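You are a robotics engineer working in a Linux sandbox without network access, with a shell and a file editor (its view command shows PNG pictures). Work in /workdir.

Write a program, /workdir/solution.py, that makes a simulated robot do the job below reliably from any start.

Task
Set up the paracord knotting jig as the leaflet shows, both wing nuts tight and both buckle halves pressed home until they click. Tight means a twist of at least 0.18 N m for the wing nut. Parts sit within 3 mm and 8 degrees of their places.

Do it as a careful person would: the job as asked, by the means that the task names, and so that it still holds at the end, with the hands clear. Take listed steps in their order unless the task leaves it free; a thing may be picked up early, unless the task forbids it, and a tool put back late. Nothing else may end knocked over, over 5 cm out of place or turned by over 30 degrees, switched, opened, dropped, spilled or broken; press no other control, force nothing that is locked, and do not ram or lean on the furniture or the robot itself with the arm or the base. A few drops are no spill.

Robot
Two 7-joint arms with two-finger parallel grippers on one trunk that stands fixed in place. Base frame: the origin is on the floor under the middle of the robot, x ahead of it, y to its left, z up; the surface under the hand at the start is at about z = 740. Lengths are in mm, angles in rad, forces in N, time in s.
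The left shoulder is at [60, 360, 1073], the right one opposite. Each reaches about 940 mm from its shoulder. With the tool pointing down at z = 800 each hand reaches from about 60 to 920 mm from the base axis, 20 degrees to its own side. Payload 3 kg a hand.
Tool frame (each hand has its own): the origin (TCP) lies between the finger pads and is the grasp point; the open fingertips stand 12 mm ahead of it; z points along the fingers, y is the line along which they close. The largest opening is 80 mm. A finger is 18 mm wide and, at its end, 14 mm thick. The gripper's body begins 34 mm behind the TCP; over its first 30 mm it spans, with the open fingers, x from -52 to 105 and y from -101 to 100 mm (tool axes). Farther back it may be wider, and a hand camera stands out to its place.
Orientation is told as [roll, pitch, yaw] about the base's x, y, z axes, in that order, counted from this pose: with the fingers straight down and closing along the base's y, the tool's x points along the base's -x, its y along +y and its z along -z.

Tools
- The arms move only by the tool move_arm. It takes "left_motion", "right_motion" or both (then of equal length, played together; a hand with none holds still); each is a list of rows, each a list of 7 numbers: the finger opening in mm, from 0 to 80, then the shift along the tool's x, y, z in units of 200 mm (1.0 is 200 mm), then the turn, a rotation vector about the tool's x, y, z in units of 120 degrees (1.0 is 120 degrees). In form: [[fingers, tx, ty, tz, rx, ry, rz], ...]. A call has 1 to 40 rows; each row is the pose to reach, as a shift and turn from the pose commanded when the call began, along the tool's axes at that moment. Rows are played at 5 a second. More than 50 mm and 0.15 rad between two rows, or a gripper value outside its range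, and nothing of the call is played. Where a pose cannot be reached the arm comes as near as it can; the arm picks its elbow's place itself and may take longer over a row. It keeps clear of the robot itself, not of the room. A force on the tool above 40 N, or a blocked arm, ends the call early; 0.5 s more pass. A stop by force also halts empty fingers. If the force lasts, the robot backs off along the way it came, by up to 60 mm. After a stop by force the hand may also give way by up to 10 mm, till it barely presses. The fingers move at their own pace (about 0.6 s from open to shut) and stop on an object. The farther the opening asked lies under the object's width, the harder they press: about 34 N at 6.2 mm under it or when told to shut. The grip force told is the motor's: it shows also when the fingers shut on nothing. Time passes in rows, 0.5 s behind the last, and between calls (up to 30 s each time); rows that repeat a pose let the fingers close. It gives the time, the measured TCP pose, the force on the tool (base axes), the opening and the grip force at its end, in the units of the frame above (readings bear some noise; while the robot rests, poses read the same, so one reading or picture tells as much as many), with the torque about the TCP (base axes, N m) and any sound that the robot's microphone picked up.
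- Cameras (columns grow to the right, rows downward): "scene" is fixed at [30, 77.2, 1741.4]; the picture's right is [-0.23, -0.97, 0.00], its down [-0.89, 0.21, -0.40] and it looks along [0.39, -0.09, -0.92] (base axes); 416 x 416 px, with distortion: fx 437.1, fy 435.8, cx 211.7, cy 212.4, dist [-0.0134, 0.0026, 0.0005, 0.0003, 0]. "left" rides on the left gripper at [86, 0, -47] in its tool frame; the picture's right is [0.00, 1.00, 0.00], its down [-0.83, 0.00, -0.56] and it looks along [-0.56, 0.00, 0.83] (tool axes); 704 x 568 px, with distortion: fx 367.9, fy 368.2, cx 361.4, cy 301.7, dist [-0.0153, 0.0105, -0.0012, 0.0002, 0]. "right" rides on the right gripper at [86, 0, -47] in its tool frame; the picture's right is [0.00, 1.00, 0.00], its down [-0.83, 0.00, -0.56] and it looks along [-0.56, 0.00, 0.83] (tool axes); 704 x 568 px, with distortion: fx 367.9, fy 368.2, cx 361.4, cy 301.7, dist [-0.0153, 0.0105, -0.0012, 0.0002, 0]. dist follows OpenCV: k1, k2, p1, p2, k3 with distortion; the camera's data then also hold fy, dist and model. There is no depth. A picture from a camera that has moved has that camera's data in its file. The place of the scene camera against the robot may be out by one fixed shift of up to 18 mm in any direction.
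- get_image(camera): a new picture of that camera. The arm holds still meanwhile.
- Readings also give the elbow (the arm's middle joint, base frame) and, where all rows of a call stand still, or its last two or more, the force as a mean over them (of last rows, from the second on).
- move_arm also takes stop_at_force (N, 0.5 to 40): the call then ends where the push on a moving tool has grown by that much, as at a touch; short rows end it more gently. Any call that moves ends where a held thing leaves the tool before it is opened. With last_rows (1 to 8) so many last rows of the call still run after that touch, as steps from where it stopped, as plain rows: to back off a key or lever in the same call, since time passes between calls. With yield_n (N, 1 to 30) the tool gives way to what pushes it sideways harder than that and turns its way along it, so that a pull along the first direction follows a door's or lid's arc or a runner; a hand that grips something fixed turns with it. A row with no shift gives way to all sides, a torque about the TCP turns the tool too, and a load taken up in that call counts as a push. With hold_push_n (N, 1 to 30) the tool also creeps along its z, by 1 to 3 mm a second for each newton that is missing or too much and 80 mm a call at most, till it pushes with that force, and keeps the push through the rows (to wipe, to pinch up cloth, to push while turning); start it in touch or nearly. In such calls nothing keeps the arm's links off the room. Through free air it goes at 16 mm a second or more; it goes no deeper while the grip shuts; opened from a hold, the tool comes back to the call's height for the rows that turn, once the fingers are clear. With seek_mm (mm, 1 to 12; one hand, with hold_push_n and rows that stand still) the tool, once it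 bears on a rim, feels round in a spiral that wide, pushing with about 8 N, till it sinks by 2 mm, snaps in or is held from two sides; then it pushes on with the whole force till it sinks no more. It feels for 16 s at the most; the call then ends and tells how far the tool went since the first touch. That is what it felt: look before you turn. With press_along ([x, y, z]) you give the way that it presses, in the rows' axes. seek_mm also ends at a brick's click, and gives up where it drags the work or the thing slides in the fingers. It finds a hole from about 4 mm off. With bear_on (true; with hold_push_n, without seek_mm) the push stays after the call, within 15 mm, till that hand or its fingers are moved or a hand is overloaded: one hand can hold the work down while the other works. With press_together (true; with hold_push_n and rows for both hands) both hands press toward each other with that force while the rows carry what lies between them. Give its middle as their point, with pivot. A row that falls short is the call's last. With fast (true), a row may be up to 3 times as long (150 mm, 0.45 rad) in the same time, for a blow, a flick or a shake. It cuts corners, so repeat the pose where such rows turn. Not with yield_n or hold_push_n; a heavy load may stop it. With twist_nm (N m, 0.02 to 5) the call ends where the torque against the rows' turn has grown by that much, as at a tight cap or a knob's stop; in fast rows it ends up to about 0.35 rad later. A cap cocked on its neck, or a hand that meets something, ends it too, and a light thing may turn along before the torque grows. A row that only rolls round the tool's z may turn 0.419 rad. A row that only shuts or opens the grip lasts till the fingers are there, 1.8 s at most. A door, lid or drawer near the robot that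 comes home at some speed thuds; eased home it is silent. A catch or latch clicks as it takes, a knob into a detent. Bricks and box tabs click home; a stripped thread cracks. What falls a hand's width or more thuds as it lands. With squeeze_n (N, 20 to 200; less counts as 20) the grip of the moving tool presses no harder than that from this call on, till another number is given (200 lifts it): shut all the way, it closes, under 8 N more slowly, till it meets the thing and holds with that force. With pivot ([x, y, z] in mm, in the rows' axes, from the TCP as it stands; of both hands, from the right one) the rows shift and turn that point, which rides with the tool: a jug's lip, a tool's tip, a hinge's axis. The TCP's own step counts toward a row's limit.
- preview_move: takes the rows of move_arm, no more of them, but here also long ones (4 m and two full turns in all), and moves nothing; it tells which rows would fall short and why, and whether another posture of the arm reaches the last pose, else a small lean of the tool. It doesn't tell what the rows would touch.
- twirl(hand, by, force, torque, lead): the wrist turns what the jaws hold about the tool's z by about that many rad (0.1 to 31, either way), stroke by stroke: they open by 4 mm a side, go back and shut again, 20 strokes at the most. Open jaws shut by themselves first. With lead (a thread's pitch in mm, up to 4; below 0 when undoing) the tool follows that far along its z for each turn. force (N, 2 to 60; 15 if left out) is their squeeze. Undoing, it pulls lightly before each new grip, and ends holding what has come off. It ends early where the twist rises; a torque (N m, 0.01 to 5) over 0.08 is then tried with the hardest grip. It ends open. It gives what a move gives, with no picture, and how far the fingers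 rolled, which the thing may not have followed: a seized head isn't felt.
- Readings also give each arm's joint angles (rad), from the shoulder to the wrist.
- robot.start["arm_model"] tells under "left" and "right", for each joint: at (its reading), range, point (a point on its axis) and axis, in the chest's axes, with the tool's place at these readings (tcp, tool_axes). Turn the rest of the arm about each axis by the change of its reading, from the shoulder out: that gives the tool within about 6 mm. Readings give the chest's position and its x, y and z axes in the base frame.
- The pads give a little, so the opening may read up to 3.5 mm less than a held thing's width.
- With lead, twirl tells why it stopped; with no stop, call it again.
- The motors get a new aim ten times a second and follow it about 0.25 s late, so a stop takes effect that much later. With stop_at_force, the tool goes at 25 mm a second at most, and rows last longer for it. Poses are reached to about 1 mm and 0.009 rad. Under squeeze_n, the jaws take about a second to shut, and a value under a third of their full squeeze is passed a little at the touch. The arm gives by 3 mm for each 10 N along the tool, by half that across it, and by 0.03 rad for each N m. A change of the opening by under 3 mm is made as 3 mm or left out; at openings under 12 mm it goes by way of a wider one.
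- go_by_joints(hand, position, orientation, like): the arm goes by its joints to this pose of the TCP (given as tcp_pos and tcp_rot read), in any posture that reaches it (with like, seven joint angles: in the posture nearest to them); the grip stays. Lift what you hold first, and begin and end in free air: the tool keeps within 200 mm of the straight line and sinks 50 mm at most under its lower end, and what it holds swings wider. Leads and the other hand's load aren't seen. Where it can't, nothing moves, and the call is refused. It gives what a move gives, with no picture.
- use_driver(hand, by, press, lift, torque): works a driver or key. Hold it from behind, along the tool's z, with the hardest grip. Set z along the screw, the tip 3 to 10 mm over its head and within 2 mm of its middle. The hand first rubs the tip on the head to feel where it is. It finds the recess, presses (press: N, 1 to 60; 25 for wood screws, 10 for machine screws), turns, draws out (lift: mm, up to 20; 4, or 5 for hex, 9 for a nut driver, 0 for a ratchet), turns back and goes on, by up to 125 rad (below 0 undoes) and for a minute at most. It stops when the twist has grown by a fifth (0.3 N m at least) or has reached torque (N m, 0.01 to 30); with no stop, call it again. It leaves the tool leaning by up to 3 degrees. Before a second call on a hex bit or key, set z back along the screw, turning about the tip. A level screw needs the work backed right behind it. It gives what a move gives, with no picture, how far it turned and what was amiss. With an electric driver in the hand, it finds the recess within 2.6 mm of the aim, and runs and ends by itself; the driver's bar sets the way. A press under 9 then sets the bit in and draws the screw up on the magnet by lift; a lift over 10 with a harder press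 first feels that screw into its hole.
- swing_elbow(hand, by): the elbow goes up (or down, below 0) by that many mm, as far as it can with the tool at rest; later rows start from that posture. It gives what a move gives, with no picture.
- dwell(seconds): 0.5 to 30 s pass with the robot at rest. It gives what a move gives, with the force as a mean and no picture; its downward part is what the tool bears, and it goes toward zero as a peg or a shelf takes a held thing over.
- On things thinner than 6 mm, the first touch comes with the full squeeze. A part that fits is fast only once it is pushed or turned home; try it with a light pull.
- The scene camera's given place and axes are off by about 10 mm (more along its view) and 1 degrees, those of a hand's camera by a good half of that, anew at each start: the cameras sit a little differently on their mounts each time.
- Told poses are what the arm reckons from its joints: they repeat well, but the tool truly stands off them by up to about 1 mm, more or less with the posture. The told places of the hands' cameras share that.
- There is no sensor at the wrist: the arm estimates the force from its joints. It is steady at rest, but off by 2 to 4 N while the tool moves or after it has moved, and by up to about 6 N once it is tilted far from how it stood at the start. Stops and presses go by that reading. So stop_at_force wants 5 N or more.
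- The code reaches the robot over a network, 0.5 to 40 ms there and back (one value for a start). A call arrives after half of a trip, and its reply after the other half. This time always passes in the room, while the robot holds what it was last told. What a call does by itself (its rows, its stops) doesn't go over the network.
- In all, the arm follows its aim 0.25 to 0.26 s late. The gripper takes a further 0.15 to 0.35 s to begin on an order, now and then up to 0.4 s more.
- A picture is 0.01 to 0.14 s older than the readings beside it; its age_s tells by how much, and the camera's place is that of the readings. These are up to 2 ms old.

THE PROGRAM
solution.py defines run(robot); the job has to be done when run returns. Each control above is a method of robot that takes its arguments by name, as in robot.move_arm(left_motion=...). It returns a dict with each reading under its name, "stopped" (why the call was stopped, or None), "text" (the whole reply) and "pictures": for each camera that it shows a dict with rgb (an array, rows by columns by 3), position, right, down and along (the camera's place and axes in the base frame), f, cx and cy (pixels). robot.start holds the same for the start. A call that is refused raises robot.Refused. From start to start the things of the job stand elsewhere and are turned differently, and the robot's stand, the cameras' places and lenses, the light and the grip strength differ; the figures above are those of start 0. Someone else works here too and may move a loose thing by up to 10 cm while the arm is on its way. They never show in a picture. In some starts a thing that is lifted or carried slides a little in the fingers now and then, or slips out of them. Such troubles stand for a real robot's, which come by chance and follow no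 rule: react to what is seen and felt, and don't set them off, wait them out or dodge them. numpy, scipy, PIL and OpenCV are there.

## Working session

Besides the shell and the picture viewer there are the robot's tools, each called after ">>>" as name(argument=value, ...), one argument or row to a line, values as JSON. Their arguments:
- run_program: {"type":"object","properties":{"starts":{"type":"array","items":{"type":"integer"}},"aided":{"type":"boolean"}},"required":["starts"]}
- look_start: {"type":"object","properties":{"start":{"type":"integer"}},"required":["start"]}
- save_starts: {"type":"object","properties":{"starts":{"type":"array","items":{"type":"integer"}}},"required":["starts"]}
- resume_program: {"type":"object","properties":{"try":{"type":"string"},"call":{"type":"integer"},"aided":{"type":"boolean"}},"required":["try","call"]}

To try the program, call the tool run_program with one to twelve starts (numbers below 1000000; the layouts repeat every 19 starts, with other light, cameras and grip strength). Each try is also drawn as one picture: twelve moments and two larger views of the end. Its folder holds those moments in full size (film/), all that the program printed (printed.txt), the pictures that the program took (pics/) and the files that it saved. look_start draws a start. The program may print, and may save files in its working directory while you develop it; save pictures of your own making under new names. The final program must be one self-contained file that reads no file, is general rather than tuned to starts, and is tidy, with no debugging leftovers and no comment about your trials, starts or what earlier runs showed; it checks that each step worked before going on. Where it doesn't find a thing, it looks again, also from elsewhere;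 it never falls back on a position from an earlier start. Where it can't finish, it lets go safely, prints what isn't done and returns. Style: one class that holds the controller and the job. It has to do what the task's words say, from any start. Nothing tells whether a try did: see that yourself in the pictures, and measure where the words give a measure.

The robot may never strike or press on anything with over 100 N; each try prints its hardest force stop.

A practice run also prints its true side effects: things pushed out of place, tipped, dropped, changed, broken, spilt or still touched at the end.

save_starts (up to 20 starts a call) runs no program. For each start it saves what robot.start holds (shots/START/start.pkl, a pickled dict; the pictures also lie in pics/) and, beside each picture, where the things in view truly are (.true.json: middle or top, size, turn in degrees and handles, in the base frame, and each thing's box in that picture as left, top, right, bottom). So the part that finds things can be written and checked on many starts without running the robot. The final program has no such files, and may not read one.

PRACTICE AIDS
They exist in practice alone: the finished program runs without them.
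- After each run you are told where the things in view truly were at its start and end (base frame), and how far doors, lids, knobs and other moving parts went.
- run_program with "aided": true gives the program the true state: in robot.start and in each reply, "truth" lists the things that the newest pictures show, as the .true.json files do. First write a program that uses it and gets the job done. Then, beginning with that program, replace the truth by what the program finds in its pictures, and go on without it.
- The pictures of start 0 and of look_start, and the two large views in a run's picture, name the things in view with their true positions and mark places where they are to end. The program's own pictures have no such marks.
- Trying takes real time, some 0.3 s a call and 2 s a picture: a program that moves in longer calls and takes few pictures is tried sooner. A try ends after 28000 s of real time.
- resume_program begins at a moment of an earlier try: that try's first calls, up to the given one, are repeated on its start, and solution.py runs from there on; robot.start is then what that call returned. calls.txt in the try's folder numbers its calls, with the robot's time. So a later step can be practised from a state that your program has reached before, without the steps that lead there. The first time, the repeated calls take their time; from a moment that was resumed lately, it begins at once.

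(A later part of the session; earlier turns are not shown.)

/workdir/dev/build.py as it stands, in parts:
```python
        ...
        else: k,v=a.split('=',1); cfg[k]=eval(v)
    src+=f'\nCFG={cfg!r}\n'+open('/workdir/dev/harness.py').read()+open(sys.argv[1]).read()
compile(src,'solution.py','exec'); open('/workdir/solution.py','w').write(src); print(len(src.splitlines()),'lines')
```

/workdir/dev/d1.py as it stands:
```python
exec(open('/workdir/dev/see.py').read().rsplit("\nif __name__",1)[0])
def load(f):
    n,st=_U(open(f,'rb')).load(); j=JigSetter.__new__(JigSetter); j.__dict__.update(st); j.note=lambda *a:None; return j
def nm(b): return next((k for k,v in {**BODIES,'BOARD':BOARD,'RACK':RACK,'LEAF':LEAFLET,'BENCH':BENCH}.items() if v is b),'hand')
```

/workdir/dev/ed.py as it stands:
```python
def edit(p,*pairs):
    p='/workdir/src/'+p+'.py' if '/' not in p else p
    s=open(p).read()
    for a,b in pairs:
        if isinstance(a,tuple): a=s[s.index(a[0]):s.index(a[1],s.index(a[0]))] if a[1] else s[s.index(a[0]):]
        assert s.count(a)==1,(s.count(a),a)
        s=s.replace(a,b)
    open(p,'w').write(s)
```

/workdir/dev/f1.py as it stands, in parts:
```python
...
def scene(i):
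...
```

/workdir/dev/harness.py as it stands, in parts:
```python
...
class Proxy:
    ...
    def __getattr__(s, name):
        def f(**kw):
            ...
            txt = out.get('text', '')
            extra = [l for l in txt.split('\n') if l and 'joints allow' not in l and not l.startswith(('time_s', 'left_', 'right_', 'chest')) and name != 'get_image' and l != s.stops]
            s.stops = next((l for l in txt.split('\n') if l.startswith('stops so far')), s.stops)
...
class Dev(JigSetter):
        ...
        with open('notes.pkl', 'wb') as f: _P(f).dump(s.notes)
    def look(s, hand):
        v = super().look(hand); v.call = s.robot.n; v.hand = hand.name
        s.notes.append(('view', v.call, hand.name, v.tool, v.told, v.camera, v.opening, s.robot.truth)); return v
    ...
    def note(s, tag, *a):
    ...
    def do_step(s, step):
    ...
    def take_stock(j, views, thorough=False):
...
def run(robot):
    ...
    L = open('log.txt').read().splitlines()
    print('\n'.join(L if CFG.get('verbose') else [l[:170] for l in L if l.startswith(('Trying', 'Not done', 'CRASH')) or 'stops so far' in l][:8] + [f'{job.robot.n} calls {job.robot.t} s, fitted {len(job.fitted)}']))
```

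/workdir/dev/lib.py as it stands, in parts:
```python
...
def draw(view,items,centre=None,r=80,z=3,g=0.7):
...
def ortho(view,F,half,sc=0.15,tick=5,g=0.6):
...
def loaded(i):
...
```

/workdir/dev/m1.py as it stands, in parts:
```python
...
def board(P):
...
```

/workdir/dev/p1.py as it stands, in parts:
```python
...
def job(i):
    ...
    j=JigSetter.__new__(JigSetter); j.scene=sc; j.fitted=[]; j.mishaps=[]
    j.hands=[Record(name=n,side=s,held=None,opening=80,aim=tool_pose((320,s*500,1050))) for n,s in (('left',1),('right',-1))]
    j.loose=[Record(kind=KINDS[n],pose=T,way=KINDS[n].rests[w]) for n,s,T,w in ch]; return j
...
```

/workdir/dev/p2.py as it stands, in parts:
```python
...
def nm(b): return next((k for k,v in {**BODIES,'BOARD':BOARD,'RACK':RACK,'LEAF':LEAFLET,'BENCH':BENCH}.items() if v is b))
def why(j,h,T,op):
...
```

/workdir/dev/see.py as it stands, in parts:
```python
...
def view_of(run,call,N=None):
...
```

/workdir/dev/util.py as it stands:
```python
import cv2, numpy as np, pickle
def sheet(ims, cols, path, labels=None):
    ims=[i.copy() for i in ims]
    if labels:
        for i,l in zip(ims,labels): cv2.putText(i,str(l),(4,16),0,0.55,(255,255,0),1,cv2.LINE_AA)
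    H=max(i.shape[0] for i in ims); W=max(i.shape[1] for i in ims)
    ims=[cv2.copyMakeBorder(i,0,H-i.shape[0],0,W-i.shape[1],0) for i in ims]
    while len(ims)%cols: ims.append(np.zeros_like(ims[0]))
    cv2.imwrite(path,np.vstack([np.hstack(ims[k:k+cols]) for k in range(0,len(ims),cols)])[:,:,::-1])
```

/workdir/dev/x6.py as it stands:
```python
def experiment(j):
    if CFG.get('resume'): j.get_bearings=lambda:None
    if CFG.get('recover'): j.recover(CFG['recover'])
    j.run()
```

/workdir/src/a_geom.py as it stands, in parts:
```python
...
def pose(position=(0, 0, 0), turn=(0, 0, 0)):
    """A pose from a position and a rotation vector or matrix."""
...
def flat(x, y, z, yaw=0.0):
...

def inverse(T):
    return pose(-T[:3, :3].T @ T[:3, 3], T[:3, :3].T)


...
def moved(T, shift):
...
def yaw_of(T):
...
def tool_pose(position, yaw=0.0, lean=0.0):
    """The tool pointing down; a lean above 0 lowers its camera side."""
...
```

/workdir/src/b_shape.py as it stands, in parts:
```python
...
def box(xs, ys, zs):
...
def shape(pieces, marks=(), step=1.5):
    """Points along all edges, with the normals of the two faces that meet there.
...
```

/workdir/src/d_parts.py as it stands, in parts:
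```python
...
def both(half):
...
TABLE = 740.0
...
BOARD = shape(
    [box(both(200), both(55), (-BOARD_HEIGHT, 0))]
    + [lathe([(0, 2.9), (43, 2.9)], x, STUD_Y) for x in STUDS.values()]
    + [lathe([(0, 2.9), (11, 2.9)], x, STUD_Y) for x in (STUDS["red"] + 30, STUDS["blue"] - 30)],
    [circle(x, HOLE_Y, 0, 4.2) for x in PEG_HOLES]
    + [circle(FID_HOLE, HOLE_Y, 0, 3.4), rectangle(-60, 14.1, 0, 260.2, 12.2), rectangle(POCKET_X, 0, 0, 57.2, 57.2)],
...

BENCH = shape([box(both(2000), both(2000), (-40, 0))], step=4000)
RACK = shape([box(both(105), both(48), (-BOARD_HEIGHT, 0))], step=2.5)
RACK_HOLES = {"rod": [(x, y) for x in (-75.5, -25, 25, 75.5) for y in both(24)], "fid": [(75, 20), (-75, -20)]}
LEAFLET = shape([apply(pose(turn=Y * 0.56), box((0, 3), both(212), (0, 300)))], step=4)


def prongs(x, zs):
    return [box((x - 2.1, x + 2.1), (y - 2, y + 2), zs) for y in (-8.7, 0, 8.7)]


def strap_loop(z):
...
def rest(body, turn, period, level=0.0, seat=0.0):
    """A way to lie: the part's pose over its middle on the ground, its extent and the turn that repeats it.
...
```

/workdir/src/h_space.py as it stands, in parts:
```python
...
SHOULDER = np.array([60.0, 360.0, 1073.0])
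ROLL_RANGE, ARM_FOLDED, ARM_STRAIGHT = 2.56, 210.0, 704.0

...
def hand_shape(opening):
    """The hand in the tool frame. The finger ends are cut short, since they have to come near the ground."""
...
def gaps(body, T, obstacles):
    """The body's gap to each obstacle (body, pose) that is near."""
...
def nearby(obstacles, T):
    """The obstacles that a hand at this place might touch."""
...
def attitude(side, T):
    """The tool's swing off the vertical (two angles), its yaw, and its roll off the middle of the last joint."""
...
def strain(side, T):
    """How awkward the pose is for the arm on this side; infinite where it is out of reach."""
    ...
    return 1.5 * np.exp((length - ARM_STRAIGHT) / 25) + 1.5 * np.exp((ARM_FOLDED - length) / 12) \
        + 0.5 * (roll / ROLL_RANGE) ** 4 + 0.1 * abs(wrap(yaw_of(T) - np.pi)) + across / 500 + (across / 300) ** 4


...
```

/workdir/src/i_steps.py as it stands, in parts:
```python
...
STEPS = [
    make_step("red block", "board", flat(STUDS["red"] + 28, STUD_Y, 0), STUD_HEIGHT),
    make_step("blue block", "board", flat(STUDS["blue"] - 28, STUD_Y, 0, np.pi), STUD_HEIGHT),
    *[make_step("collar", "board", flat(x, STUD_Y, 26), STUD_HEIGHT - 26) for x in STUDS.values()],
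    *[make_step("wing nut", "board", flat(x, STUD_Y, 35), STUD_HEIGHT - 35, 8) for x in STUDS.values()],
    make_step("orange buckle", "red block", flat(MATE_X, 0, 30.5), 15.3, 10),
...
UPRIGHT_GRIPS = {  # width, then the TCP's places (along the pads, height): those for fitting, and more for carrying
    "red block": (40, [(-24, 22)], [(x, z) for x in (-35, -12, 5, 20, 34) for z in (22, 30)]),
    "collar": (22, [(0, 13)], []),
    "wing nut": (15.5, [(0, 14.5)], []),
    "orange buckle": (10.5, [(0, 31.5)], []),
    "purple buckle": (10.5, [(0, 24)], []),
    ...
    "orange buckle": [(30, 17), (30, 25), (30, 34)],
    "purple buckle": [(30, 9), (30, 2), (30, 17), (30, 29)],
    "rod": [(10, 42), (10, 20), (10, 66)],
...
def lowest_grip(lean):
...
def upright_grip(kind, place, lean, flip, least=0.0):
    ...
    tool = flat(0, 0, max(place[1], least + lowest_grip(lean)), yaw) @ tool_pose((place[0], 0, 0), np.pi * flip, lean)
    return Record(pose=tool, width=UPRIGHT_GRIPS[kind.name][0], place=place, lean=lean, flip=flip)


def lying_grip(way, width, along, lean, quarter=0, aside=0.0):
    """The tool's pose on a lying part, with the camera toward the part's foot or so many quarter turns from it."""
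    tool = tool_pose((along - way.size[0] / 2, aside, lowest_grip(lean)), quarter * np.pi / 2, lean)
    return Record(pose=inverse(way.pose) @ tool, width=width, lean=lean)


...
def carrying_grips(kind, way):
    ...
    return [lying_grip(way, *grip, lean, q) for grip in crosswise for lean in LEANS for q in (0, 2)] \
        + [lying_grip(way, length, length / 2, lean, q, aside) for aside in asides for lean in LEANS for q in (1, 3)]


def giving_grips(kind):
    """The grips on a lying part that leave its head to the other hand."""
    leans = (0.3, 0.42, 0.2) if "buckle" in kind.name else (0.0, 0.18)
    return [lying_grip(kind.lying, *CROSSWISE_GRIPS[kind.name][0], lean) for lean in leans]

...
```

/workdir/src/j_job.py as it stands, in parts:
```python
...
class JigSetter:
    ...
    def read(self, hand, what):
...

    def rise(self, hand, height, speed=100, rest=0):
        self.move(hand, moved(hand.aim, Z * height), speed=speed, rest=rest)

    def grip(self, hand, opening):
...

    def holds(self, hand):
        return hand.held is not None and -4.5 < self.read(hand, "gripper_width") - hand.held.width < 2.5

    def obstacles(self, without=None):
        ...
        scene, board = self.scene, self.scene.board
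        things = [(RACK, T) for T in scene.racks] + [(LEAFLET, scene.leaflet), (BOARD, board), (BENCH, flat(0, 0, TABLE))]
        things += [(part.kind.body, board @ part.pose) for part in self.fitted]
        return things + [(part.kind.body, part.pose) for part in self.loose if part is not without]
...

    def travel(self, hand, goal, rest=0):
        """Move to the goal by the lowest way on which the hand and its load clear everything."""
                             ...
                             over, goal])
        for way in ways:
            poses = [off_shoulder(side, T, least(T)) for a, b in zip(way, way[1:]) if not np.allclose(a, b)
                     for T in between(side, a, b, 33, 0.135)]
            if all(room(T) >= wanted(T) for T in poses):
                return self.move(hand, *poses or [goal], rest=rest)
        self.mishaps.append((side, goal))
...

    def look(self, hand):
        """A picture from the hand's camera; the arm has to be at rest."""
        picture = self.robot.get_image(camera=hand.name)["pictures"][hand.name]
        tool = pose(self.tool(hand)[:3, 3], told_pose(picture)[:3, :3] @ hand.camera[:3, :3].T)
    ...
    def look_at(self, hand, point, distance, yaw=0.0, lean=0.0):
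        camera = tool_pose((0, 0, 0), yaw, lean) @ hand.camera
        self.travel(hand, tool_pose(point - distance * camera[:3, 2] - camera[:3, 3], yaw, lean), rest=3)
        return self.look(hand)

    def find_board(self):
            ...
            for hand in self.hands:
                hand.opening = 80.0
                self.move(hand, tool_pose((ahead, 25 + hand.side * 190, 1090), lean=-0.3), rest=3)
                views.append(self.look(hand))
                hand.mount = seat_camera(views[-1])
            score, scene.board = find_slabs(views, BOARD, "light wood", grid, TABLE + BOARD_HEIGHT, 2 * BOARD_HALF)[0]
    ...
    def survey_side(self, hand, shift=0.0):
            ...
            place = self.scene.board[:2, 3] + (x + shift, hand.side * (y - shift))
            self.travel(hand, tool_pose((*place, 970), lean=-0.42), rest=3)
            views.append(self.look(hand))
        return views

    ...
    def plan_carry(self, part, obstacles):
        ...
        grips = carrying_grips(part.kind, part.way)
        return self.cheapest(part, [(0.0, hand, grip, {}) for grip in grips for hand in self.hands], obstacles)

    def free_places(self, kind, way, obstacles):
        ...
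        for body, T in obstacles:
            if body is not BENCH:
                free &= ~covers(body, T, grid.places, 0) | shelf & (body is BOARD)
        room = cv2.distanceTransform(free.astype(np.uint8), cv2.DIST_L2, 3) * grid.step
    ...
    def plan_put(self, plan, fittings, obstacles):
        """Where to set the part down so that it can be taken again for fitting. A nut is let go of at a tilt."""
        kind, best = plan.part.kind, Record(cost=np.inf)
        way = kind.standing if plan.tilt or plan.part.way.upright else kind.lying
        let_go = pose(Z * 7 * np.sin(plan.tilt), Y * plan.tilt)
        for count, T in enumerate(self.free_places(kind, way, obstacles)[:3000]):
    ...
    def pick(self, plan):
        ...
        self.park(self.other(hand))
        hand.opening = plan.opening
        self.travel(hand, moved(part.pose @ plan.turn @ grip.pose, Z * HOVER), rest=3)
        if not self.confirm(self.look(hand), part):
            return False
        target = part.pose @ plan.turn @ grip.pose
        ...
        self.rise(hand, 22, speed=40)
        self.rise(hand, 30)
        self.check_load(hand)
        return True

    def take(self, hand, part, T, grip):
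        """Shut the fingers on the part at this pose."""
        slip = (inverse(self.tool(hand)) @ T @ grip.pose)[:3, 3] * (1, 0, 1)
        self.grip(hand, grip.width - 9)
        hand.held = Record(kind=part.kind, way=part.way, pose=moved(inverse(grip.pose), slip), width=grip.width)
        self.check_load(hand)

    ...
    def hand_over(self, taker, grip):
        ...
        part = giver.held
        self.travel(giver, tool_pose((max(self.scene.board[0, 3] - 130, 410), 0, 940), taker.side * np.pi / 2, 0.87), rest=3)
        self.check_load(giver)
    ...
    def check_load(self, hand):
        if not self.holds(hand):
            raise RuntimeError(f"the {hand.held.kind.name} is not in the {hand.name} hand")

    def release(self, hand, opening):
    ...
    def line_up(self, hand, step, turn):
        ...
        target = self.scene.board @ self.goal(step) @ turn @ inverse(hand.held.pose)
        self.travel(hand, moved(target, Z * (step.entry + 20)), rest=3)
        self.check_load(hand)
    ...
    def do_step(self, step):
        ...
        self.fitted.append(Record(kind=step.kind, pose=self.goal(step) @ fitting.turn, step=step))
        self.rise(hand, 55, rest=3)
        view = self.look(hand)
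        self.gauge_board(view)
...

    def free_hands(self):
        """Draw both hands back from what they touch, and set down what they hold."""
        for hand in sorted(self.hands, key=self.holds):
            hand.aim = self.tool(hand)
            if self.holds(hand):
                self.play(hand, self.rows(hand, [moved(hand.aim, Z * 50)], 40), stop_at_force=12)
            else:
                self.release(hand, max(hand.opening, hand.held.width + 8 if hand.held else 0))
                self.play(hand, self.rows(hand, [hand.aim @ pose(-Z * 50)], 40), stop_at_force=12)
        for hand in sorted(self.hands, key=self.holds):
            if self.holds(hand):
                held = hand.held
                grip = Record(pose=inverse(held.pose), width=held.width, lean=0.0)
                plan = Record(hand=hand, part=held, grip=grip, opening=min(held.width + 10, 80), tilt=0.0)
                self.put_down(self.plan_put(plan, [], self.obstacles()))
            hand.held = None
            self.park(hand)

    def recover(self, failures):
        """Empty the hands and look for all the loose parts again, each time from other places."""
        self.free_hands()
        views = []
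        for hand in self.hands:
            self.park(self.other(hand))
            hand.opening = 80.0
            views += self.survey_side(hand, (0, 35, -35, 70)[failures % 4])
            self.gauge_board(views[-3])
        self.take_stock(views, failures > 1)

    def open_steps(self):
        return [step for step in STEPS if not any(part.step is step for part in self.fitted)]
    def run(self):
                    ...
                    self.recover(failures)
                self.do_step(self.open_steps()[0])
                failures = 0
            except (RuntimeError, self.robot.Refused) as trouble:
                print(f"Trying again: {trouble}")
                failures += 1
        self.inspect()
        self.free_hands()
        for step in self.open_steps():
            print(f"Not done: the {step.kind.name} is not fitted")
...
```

View /workdir/dev/v/b.png

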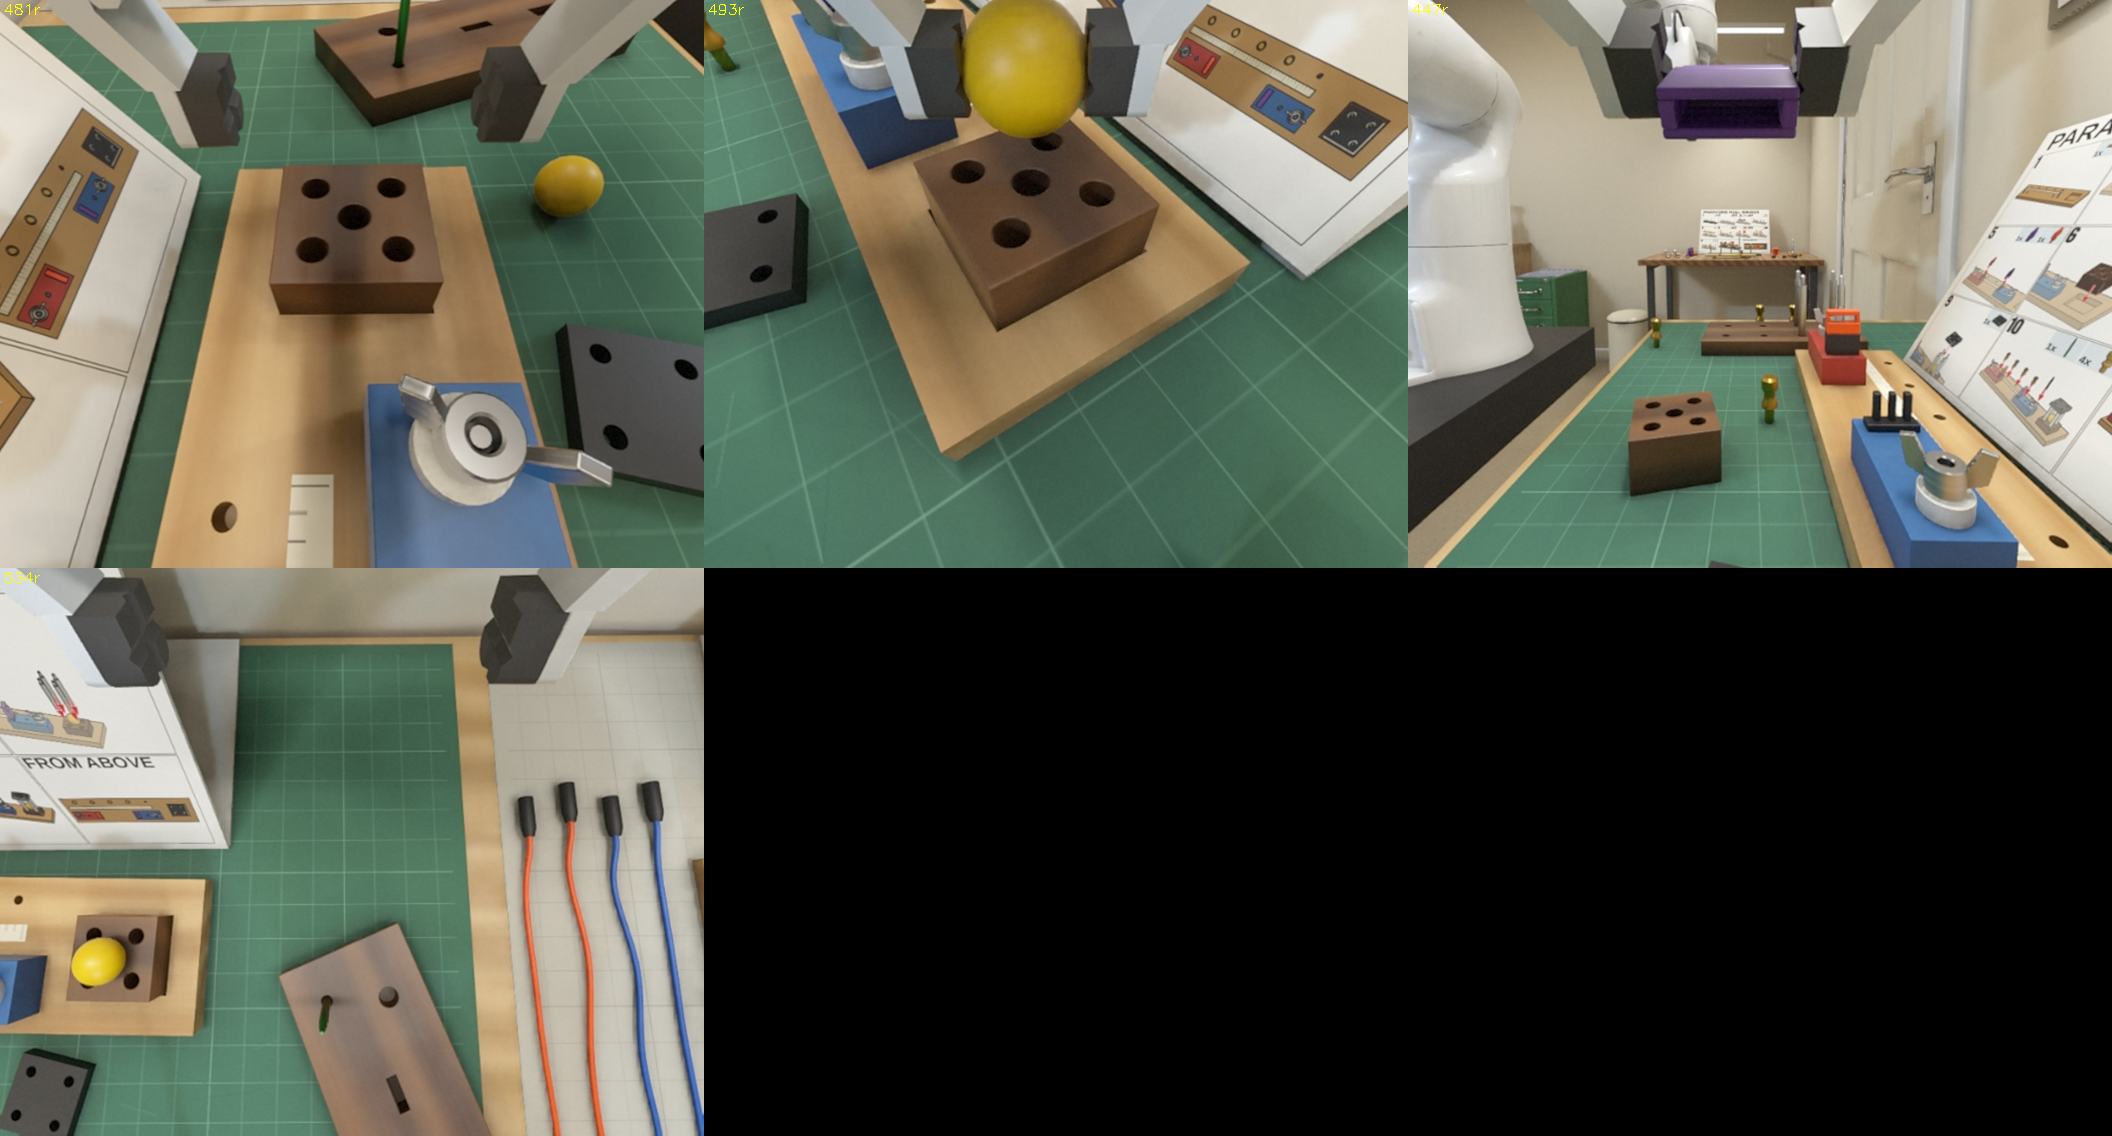

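View /workdir/dev/v/a.png

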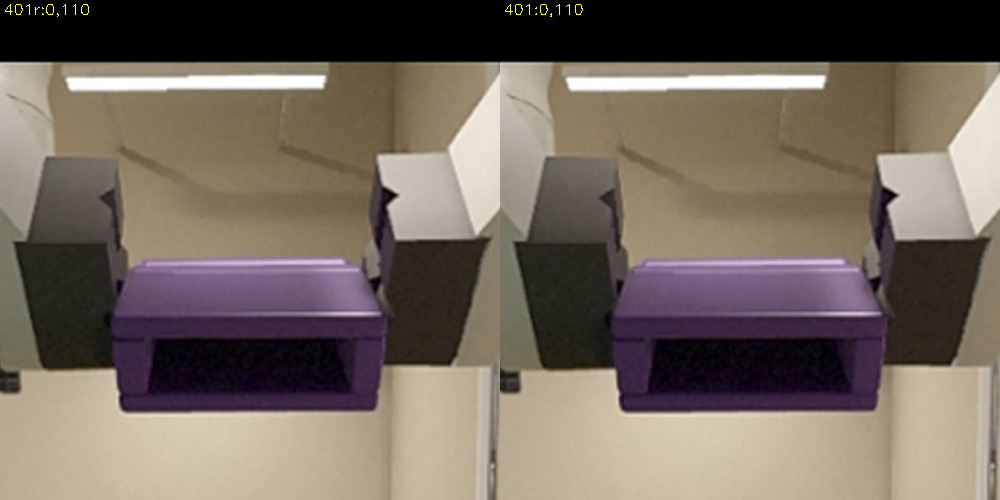

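```bash
cd /workdir && export OMP_NUM_THREADS=1 OPENBLAS_NUM_THREADS=1 && cat > dev/t9.py <<'EOF'
exec(open('/workdir/dev/d1.py').read())
j=load('runs/029_start1/ck507.pkl'); print('det',np.linalg.det(j.scene.board[:3,:3]))
v=view_of('029_start1',534); im=ortho(v,flat(600,-400,740),(200,160),sc=0.6,tick=20)
cv2.imwrite('dev/v/c.png',im[:,:,::-1])
EOF
python dev/t9.py; ls runs/029_start1/pics | tail -3
```

```text
det 0.91632064933457
627_left.png
630_left.json
630_left.png
```

View /workdir/dev/v/c.png

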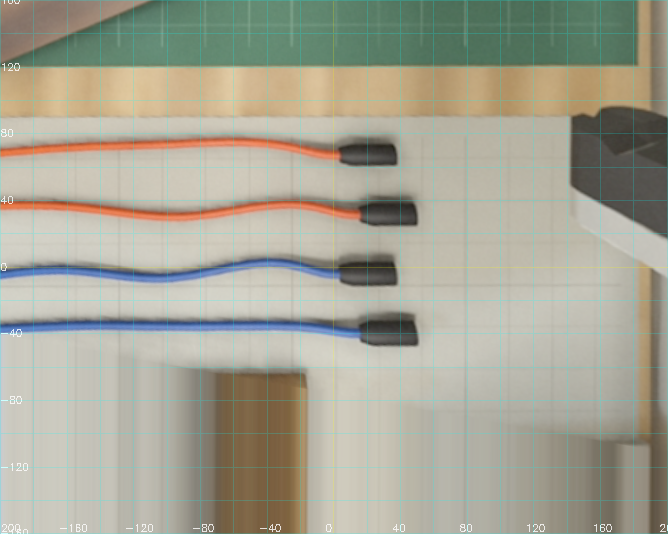

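```bash
cd /workdir && export OMP_NUM_THREADS=1 OPENBLAS_NUM_THREADS=1 && cat dev/p2.py && python - <<'EOF'
exec(open('dev/ed.py').read())
edit('a_geom',('''def inverse(T):
    return pose(-T[:3, :3].T @ T[:3, 3], T[:3, :3].T)
''','''def inverse(T):
    return np.linalg.inv(T)
'''))
edit('d_parts',('''(0, 300)))], step=4)
''','''(0, 300)))], step=4)
STAND = shape([np.vstack([LEAFLET.pieces[0], box([185], both(212), (0, 254))])], step=6)
SURROUNDINGS = [shape([piece], step=4000) for piece in (  # from the foot of the leaflet, behind the board's middle
    box(both(2000), both(2000), (-40, 0)),  # the bench
    box((195, 400), both(2000), (0, 2000)),  # the wall, with its light switch
    box((-330, 195), (-2000, -550), (0, 70)), box((-20, 195), (-2000, -550), (0, 270)))]  # the next workplace
'''),('''BENCH = shape([box(both(2000), both(2000), (-40, 0))], step=4000)
''',''))
edit('j_job',
('''        things = [(RACK, T) for T in scene.racks] + [(LEAFLET, scene.leaflet), (BOARD, board), (BENCH, flat(0, 0, TABLE))]
''','''        things = [(RACK, T) for T in scene.racks] + [(STAND, scene.leaflet), (BOARD, board)]
        things += [(body, flat(scene.leaflet[0, 3], board[1, 3], TABLE)) for body in SURROUNDINGS]
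'''),
('''            if body is not BENCH:
''','''            if not any(body is other for other in SURROUNDINGS):
'''),
('''        for way in ways:
''','''        for way in ways if room(goal) > -1 else []:
'''),
('(0, 35, -35, 70)[failures % 4]','(0, -35, 15, -70)[failures % 4]'),
)
edit('i_steps',
('"purple buckle": [(30, 9), (30, 2), (30, 17), (30, 29)]','"purple buckle": [(30, 1.5), (30, 9), (30, 17), (30, 29)]'),
('''    leans = (0.3, 0.42, 0.2) if "buckle" in kind.name else (0.0, 0.18)
''','''    leans = {"orange buckle": (0.3, 0.42, 0.2), "purple buckle": (0.0,)}.get(kind.name, (0.0, 0.18))
'''))
edit('h_space',('ROLL_RANGE, ARM_FOLDED, ARM_STRAIGHT = 2.56, 210.0, 704.0','ROLL_RANGE, ARM_FOLDED, ARM_STRAIGHT = 2.75, 210.0, 708.0'),
('+ 0.5 * (roll / ROLL_RANGE) ** 4 +','+ 0.6 * (roll / ROLL_RANGE) ** 4 + 4 * np.exp((roll - ROLL_RANGE) / 0.08) \\\n        +'))
edit('/workdir/dev/d1.py',("'LEAF':LEAFLET,'BENCH':BENCH","'STAND':STAND,**dict(zip(('BENCH','WALL','TRAY','LEAF2'),SURROUNDINGS))"))
EOF
sed -i "s/j.hands=\[Record(name=n,side=s,held=None/j.note=lambda *a:None; j.hands=[Record(name=n,side=s,held=None/" dev/p1.py
(python dev/p1.py 0 14 2 > /tmp/a.txt & python dev/p1.py 16 12 11 > /tmp/b.txt; wait); cat /tmp/a.txt /tmp/b.txt
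```

```text
exec(open('/workdir/dev/p1.py').read().rsplit("\nif __name__",1)[0])
def nm(b): return next((k for k,v in {**BODIES,'BOARD':BOARD,'RACK':RACK,'LEAF':LEAFLET,'BENCH':BENCH}.items() if v is b))
def why(j,h,T,op):
    s=max(strain(h.side,T),strain(h.side,moved(T,Z*70)))
    if s==np.inf: return 'reach(%d,%d,r%.1f)'%(stretch(h.side,T),stretch(h.side,moved(T,Z*70)),attitude(h.side,T)[1])
    g=min((gaps(hand_shape(round(op)),T,[o]).min(),nm(o[0])) for o in j.obstacles())
    return '%s %.1f'%(g[1],g[0])
if __name__=='__main__':
  for a in sys.argv[1:]:
    i,name=a.split(':'); j=job(int(i))
    for p in j.loose:
        if not p.kind.name.startswith(name): continue
        print(a,p.pose[:3,3].round(),'yaw %.2f'%yaw_of(p.pose@inverse(p.way.pose)))
        for h in j.hands:
            print('   ',h.name[0],' | '.join('%.2f/%d %s'%(g.lean,getattr(g,"flip",9),why(j,h,p.pose@g.pose,g.width+10)) for g in carrying_grips(p.kind,p.way) if abs(g.lean) in (0,.35))) 
0 red:r blu:r col:l col:r win:l+18>l win:r+18>>l+50>r ora:rn+30 pur:FAIL the purple buckle cannot be reached rod:r+35 bal:r-18 rod:l rod:l rod:l rod:l spa:r peg:r peg:l peg:l-18 peg:l fid:r 30
14 red:l blu:r col:r col:l win:l+35>r win:FAIL there is no place to put the wing nut down ora:l+30 pur:l rod:l bal:l rod:l rod:l rod:l rod:l spa:l peg:l peg:l peg:l+18 peg:l+35 fid:r 42
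2 red:r blu:r>>r col:l col:r win:r+50>l win:r+50>r ora:r+35>>r+30 pur:r>>r rod:r bal:r rod:l rod:l rod:l rod:l spa:r peg:l peg:l peg:l-18 peg:l fid:r 31
16 red:l blu:r col:l col:r win:l+50>l win:r>>l+35>r ora:r-70>>r+30 pur:l rod:r bal:r rod:l+18 rod:l+35 rod:l rod:l+18 spa:r peg:l peg:l peg:l-18 peg:l fid:r 22
12 red:l>>l blu:r col:r col:l win:r+35>l win:l+35>>l+35>r ora:r+30 pur:r rod:r bal:r rod:r rod:r+18 rod:l rod:r+18 spa:r peg:r peg:l peg:l-18 peg:l fid:r 30
11 red:r blu:r col:l col:r win:r+50>l win:l-18>>r+35>r ora:r-35>>r+30 pur:r rod:r bal:r rod:l rod:l rod:l rod:l spa:r peg:l peg:l peg:l-18 peg:l fid:r 35
```

```bash
cd /workdir && export OMP_NUM_THREADS=1 OPENBLAS_NUM_THREADS=1 && sed -i "s/'LEAF':LEAFLET,'BENCH':BENCH/'STAND':STAND,**dict(zip(('BENCH','WALL','TRAY','LEAF2'),SURROUNDINGS))/" dev/p2.py && cat > dev/t9.py <<'EOF'
exec(open('/workdir/dev/p2.py').read().rsplit("\nif __name__",1)[0])
j=job(0); j.loose=[p for p in j.loose if p.kind.name!='orange buckle']; p=next(p for p in j.loose if p.kind.name=='purple buckle'); h=j.hands[1]
print(p.pose[:3,3],yaw_of(p.pose@inverse(p.way.pose)),j.scene.leaflet[:2,3],[q.pose[:3,3] for q in j.loose if q.kind.name=='fid'])
seen=set()
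for g in carrying_grips(p.kind,p.way):
    T=p.pose@g.pose; k=(g.lean,round(attitude(-1,T)[0][2],1))
    if k not in seen: seen.add(k); print(k,why(j,h,T,g.width+5),end=' | ')
print()
j=job(14)
for st in STEPS[:6]:
    if st is STEPS[5]: break
    for _ in range(4):
        p=j.plan_fetch(st); j.loose=[q for q in j.loose if q is not p.part]
        if p.fitting is None: j.loose.append(p.put.part)
        else: break
    j.fitted.append(Record(kind=st.kind,pose=j.goal(st)@p.fitting.turn))
F=j.fittings(st); print([(f.hand.name,round(f.cost,1)) for f in F],[q.pose[:3,3] for q in j.loose if q.kind is st.kind])
q=next(q for q in j.loose if q.kind is st.kind); p=j.plan_pick(q,F,j.obstacles(q)); print(p.cost,p.hand.name,p.grip.lean,p.tilt); c=j.plan_carry(q,j.obstacles(q)); print(c.cost,c.hand.name,c.grip.lean)
EOF
python dev/t9.py; python - <<'EOF'
exec(open('/workdir/dev/lib.py').read())
vs,tr=loaded(0); v=[v for v in vs if v.hand=='right' and v.tag=='survey'][-1]
v2=[v for v in loaded(14)[0] if v.hand=='left' and v.tag=='survey'][-1]
sheet([draw(v,[],None,z=1),draw(v2,[],None,z=1)],2,'dev/v/a.png')
EOF
```

```text
[ 668.82 -257.27  745.34] -1.6760789258936635 [646.91 -23.81] [array([ 643.61, -345.6 ,  745.  ])]
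(0.0, np.float64(-1.7)) STAND -11.0 | (0.0, np.float64(1.5)) fid -10.6 | (0.18, np.float64(-1.7)) STAND -21.6 | (0.18, np.float64(1.5)) fid -12.1 | (-0.18, np.float64(-1.7)) STAND -5.6 | (-0.18, np.float64(1.5)) STAND -20.6 | (0.35, np.float64(-1.7)) STAND -34.9 | (0.35, np.float64(1.5)) fid -12.1 | (-0.35, np.float64(-1.7)) STAND -0.9 | (-0.35, np.float64(1.5)) STAND -34.9 | (0.52, np.float64(-1.7)) STAND -48.2 | (0.52, np.float64(1.5)) fid -12.1 | (-0.52, np.float64(-1.7)) fid -5.3 | (-0.52, np.float64(1.5)) STAND -48.2 | (-0.7, np.float64(-1.7)) fid -9.9 | (-0.7, np.float64(1.5)) STAND -59.4 | (0.0, np.float64(-0.1)) fid -20.1 | (0.0, np.float64(3.0)) fid -20.1 | (0.18, np.float64(-0.1)) fid -29.6 | (0.18, np.float64(3.0)) STAND -29.8 | (-0.18, np.float64(-0.1)) STAND -29.8 | (-0.18, np.float64(3.0)) fid -29.6 | (0.35, np.float64(-0.1)) fid -27.7 | (0.35, np.float64(3.0)) STAND -39.0 | (-0.35, np.float64(-0.1)) STAND -39.0 | (-0.35, np.float64(3.0)) fid -27.7 | (0.52, np.float64(-0.1)) fid -21.9 | (0.52, np.float64(3.0)) STAND -47.5 | (-0.52, np.float64(-0.1)) STAND -47.5 | (-0.52, np.float64(3.0)) fid -21.9 | (-0.7, np.float64(-0.1)) WALL -63.0 | (-0.7, np.float64(3.0)) fid -12.8 | 
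[('left', np.float64(0.7)), ('right', np.float64(0.8))] [array([657.79, 396.24, 747.43])]Traceback (most recent call last):
  File "/workdir/dev/t9.py", line 18, in <module>
    q=next(q for q in j.loose if q.kind is st.kind); p=j.plan_pick(q,F,j.obstacles(q)); print(p.cost,p.hand.name,p.grip.lean,p.tilt); c=j.plan_carry(q,j.obstacles(q)); print(c.cost,c.hand.name,c.grip.lean)
                                                                                                     ^^^^^^
AttributeError: 'types.SimpleNamespace' object has no attribute 'hand'
```

View /workdir/dev/v/a.png

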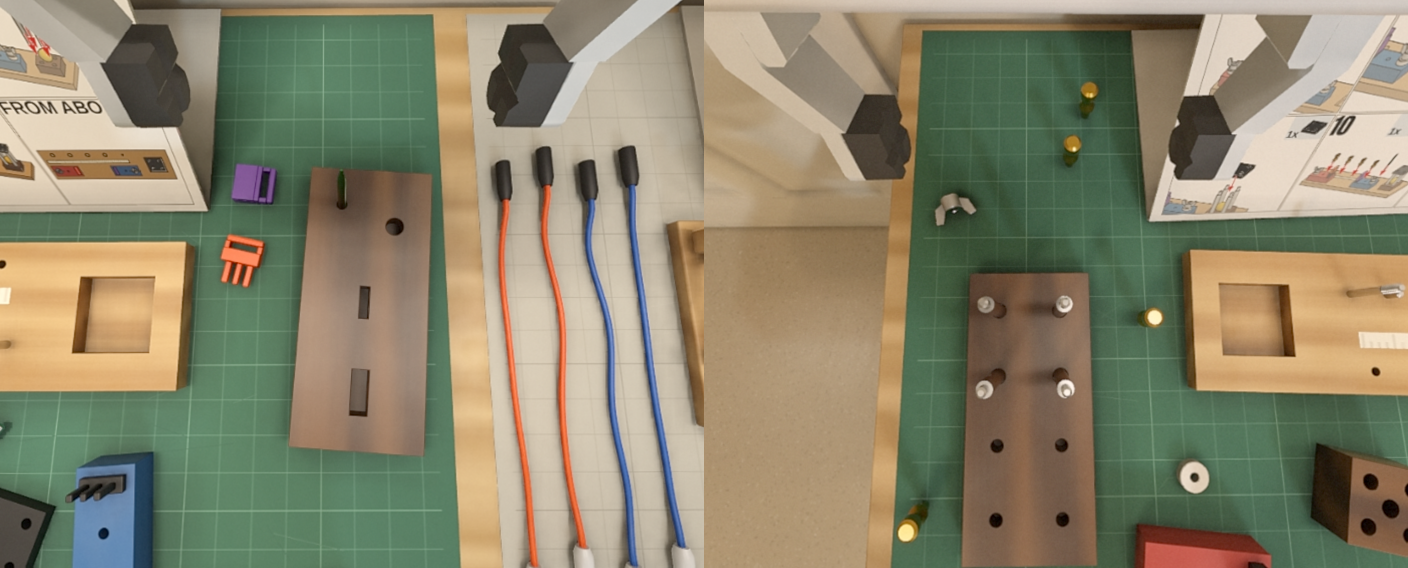

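```bash
cd /workdir && export OMP_NUM_THREADS=1 OPENBLAS_NUM_THREADS=1 && cat > dev/t9.py <<'EOF'
exec(open('/workdir/dev/p2.py').read().rsplit("\nif __name__",1)[0])
j=job(0); j.loose=[p for p in j.loose if p.kind.name!='orange buckle']; p=next(p for p in j.loose if p.kind.name=='purple buckle'); h=j.hands[1]
ob=nearby(j.obstacles(p),p.pose); R=[]
for q in (0,2):
  for lean in np.arange(-0.7,0.6,0.06):
    for along in (17,24,29):
      for skew in (0,-0.12,0.12,-0.25,0.25,-0.5,0.5):
        g=lying_grip(p.way,30,along,lean,q+skew/(np.pi/2)); T=p.pose@g.pose
        if strain(-1,T)<np.inf:
            gs=sorted((gaps(hand_shape(40),T,[o]).min().round(1),nm(o[0])) for o in ob if nm(o[0])!='BENCH')
            R.append((gs[0][0],q,round(lean,2),along,skew,gs[:2]))
for s in (0,-0.12,0.12,-0.25,0.25,-0.5,0.5): print(*[max((r for r in R if r[4]==s),key=lambda r:r[0])])
j=job(14)
for st in STEPS[:6]:
    if st is STEPS[5]: break
    for _ in range(4):
        p=j.plan_fetch(st); j.loose=[q for q in j.loose if q is not p.part]
        if p.fitting is None: j.loose.append(p.put.part)
        else: break
    j.fitted.append(Record(kind=st.kind,pose=j.goal(st)@p.fitting.turn))
F=j.fittings(st);q=next(q for q in j.loose if q.kind is st.kind); c=j.plan_carry(q,j.obstacles(q)); print(c.cost,c.hand.name,c.grip.lean,c.grip.width,c.opening,q.way.rolled)
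P=j.free_places(q.kind,q.kind.lying,j.obstacles(q)); print(len(P))
from collections import Counter
C=Counter()
for T in P[:3000:15]:
    put=j.hold(c.hand,c.grip,T[None],nearby(j.obstacles(q),T),[c.opening-c.grip.width])
    if put.cost==np.inf: C[why(j,c.hand,T@c.grip.pose,c.opening)[:5]]+=1
    else: C['nopick' if j.plan_pick(Record(kind=q.kind,way=q.kind.lying,pose=T),F,j.obstacles(q)).cost==np.inf else 'ok']+=1
print(C)
EOF
python dev/t9.py | sed 's/np.float64//g'
```

```text
((-1.1), 0, (-0.22), 17, 0, [((-1.1), 'STAND'), ((2.8), 'fid')])
((-2.8), 0, (-0.28), 17, -0.12, [((-2.8), 'STAND'), ((-0.9), 'fid')])
((1.6), 0, (-0.22), 17, 0.12, [((1.6), 'fid'), ((2.2), 'STAND')])
((-7.3), 2, (-0.16), 29, -0.25, [((-7.3), 'fid'), ((-6.7), 'STAND')])
((6.5), 0, (-0.34), 17, 0.25, [((6.5), 'STAND'), ((6.8), 'fid')])
((-6.5), 2, (0.08), 17, -0.5, [((-6.5), 'fid'), ((-3.8), 'STAND')])
((-6.7), 2, (0.26), 29, 0.5, [((-6.7), 'fid'), ((-6.6), 'STAND')])
2.627432258298805 left 0.0 35.4 55.4 False
2480
Counter({'reach': 70, 'BENCH': 46, 'rod -': 12, 'WALL ': 8, 'STAND': 6, 'BOARD': 5, 'rod b': 4, 'RACK ': 4, 'wing ': 4, 'peg -': 3, 'space': 1, 'purpl': 1, 'ball ': 1, 'fid -': 1})
```

```bash
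cd /workdir && export OMP_NUM_THREADS=1 OPENBLAS_NUM_THREADS=1 && python - <<'EOF'
exec(open('dev/ed.py').read())
edit('i_steps',
('''def lying_grip(way, width, along, lean, quarter=0, aside=0.0):
    """The tool's pose on a lying part, with the camera toward the part's foot or so many quarter turns from it."""
    tool = tool_pose((along - way.size[0] / 2, aside, lowest_grip(lean)), quarter * np.pi / 2, lean)
    return Record(pose=inverse(way.pose) @ tool, width=width, lean=lean)
''','''def lying_grip(way, width, along, lean, quarter=0, aside=0.0, skew=0.0):
    """The tool's pose on a lying part, with the camera toward the part's foot or so many quarter turns from it."""
    tool = tool_pose((along - way.size[0] / 2, aside, lowest_grip(lean)), quarter * np.pi / 2 + skew, lean)
    return Record(pose=inverse(way.pose) @ tool, width=width + 8 * abs(skew), lean=lean, skew=skew)
'''),
('''width=UPRIGHT_GRIPS[kind.name][0], place=place, lean=lean, flip=flip)''','''width=UPRIGHT_GRIPS[kind.name][0], place=place, lean=lean, flip=flip, skew=0.0)'''),
('''    return [lying_grip(way, *grip, lean, q) for grip in crosswise for lean in LEANS for q in (0, 2)] \\
        + [lying_grip(way, length, length / 2, lean, q, aside) for aside in asides for lean in LEANS for q in (1, 3)]
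''','''    skews = (0, 0.25, -0.25) if "buckle" in kind.name else (0,)
    return [lying_grip(way, *grip, lean, q, 0, skew) for skew in skews for grip in crosswise for lean in LEANS for q in (0, 2)] \\
        + [lying_grip(way, length, length / 2, lean, q, aside) for aside in asides for lean in LEANS for q in (1, 3)]
'''))
edit('j_job',
('[(0.0, hand, grip, {}) for grip in grips for hand in self.hands]','[(20 * abs(grip.skew), hand, grip, {}) for grip in grips for hand in self.hands]'),
('''        kind, best = plan.part.kind, Record(cost=np.inf)
        way = kind.standing if plan.tilt or plan.part.way.upright else kind.lying
''','''        kind, way, best = plan.part.kind, plan.part.way, Record(cost=np.inf)
        way = kind.standing if plan.tilt or way.upright else kind.lying if way.rolled else way
'''),
('''    def rise(self, hand, height, speed=100, rest=0):
        self.move(hand, moved(hand.aim, Z * height), speed=speed, rest=rest)
''','''    def rise(self, hand, height, speed=100):
        self.move(hand, moved(hand.aim, Z * height), speed=speed)
'''),
('def travel(self, hand, goal, rest=0):','def travel(self, hand, goal):'),
('return self.move(hand, *poses or [goal], rest=rest)','return self.move(hand, *poses or [goal])'),
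('''    def look(self, hand):
        """A picture from the hand's camera; the arm has to be at rest."""
''','''    def look(self, hand, opening=None):
        """A picture from the hand's camera, once the arm has come to rest and the fingers are at this opening."""
        hand.opening = opening or hand.opening
        self.play(hand, [hand.aim] * (6 if abs(hand.opening - self.read(hand, "gripper_width")) > 10 else 2))
'''),
('''yaw, lean), rest=3)
        return self.look(hand)
''','''yaw, lean))
        return self.look(hand, 80)
'''),
('''                hand.opening = 80.0
                self.move(hand, tool_pose((ahead, 25 + hand.side * 190, 1090), lean=-0.3), rest=3)
                views.append(self.look(hand))
''','''                self.move(hand, tool_pose((ahead, 25 + hand.side * 190, 1090), lean=-0.3))
                views.append(self.look(hand, 80))
'''),
('''lean=-0.42), rest=3)
            views.append(self.look(hand))
''','''lean=-0.42))
            views.append(self.look(hand, 80))
'''),
('''        hand.opening = plan.opening
        self.travel(hand, moved(part.pose @ plan.turn @ grip.pose, Z * HOVER), rest=3)
        if not self.confirm(self.look(hand), part):
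''','''        hand.opening = min(hand.opening, plan.opening)
        self.travel(hand, moved(part.pose @ plan.turn @ grip.pose, Z * HOVER))
        if not self.confirm(self.look(hand, plan.opening), part):
'''),
('''        self.rise(hand, 30)
        self.check_load(hand)
        return True
''','''        self.rise(hand, 30)
        if not self.holds(hand) and self.pinches(hand):
            self.lower(hand, target, overshoot=0)
        self.check_load(hand)
        return True
'''),
('''    def holds(self, hand):
''','''    def pinches(self, hand):
        """Whether anything keeps the fingers apart."""
        return hand.held is not None and self.read(hand, "gripper_width") > hand.opening + 1

    def holds(self, hand):
'''),
('''        hand.held = Record(kind=part.kind, way=part.way, pose=moved(inverse(grip.pose), slip), width=grip.width)
''','''        hand.held = Record(kind=part.kind, way=part.way, pose=moved(inverse(grip.pose), slip), width=grip.width, grip=grip)
'''),
('taker.side * np.pi / 2, 0.87), rest=3)','taker.side * np.pi / 2, 0.87))'),
('Z * (step.entry + 20)), rest=3)','Z * (step.entry + 20)))'),
('''            raise RuntimeError(f"the {hand.held.kind.name} is not in the {hand.name} hand")
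''','''            self.note("width", self.read(hand, "gripper_width"), hand.held.width, self.tool(hand)[:3, 3])
            raise RuntimeError(f"the {hand.held.kind.name} does not sit in the {hand.name} hand")
'''),
('''        self.rise(hand, 55, rest=3)
''','''        self.rise(hand, 55)
'''),
('''            hand.opening = 80.0
            for aside''','''            for aside'''),
(('    def free_hands','    def open_steps'),'''    def free_hands(self):
        """Draw both hands back from what they touch, and set down what they hold."""
        for hand in sorted(self.hands, key=self.holds):
            hand.aim, width = self.tool(hand), self.read(hand, "gripper_width")
            if self.holds(hand) or self.pinches(hand) and hand.aim[2, 3] > TABLE + 60 and not self.other(hand).held:
                hand.held.width, hand.held.pose = width, inverse(hand.held.grip.pose)
                self.play(hand, self.rows(hand, [moved(hand.aim, Z * 50)], 40), stop_at_force=12)
            else:
                self.release(hand, max(width + 4, hand.held.width + 6) if hand.held else hand.opening)
                if hand.aim[2, 3] < TABLE + 250:
                    self.play(hand, self.rows(hand, [hand.aim @ pose(-Z * 50)], 40), stop_at_force=12)
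        for hand in sorted(self.hands, key=self.holds):
            if self.holds(hand):
                plan = Record(hand=hand, part=hand.held, grip=hand.held.grip, opening=hand.held.grip.width + 10, tilt=0.0)
                self.put_down(self.plan_put(plan, [], self.obstacles()))
            hand.held = None
            self.park(hand)

    def recover(self, failures):
        """Empty the hands and look for all the loose parts again, each time from other places."""
        self.free_hands()
        views = []
        for hand in self.hands:
            self.park(self.other(hand))
            views += self.survey_side(hand, (0, -35, 15, -70)[failures % 4])
            self.gauge_board(views[-3])
        self.take_stock(views, failures > 1)

'''),
('''                self.do_step(self.open_steps()[0])
                failures = 0
''','''                self.do_step(self.open_steps()[0])
                failures = 0
                if not self.open_steps():
                    self.inspect()
'''),
('''        self.inspect()
        self.free_hands()
''','''        self.free_hands()
'''),
)
edit('/workdir/dev/harness.py',("""    def look(s, hand):
        v = super().look(hand);""","""    def look(s, hand, opening=None):
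        v = super().look(hand, opening);"""),
("and l != s.stops]","and l != s.stops and not l.startswith('hardest press')]"),
("if l.startswith(('Trying', 'Not done', 'CRASH')) or 'stops so far' in l][:8]","if l.startswith(('Trying', 'CRASH')) or 'stops so far' in l or 'leant' in l or 'thud' in l][:8]"),
)
EOF
python dev/build.py dev/x6.py; (nohup python dev/p1.py 0 14 9 8 15 > /tmp/p1.txt 2>&1 &)
```

```text
1617 lines
```

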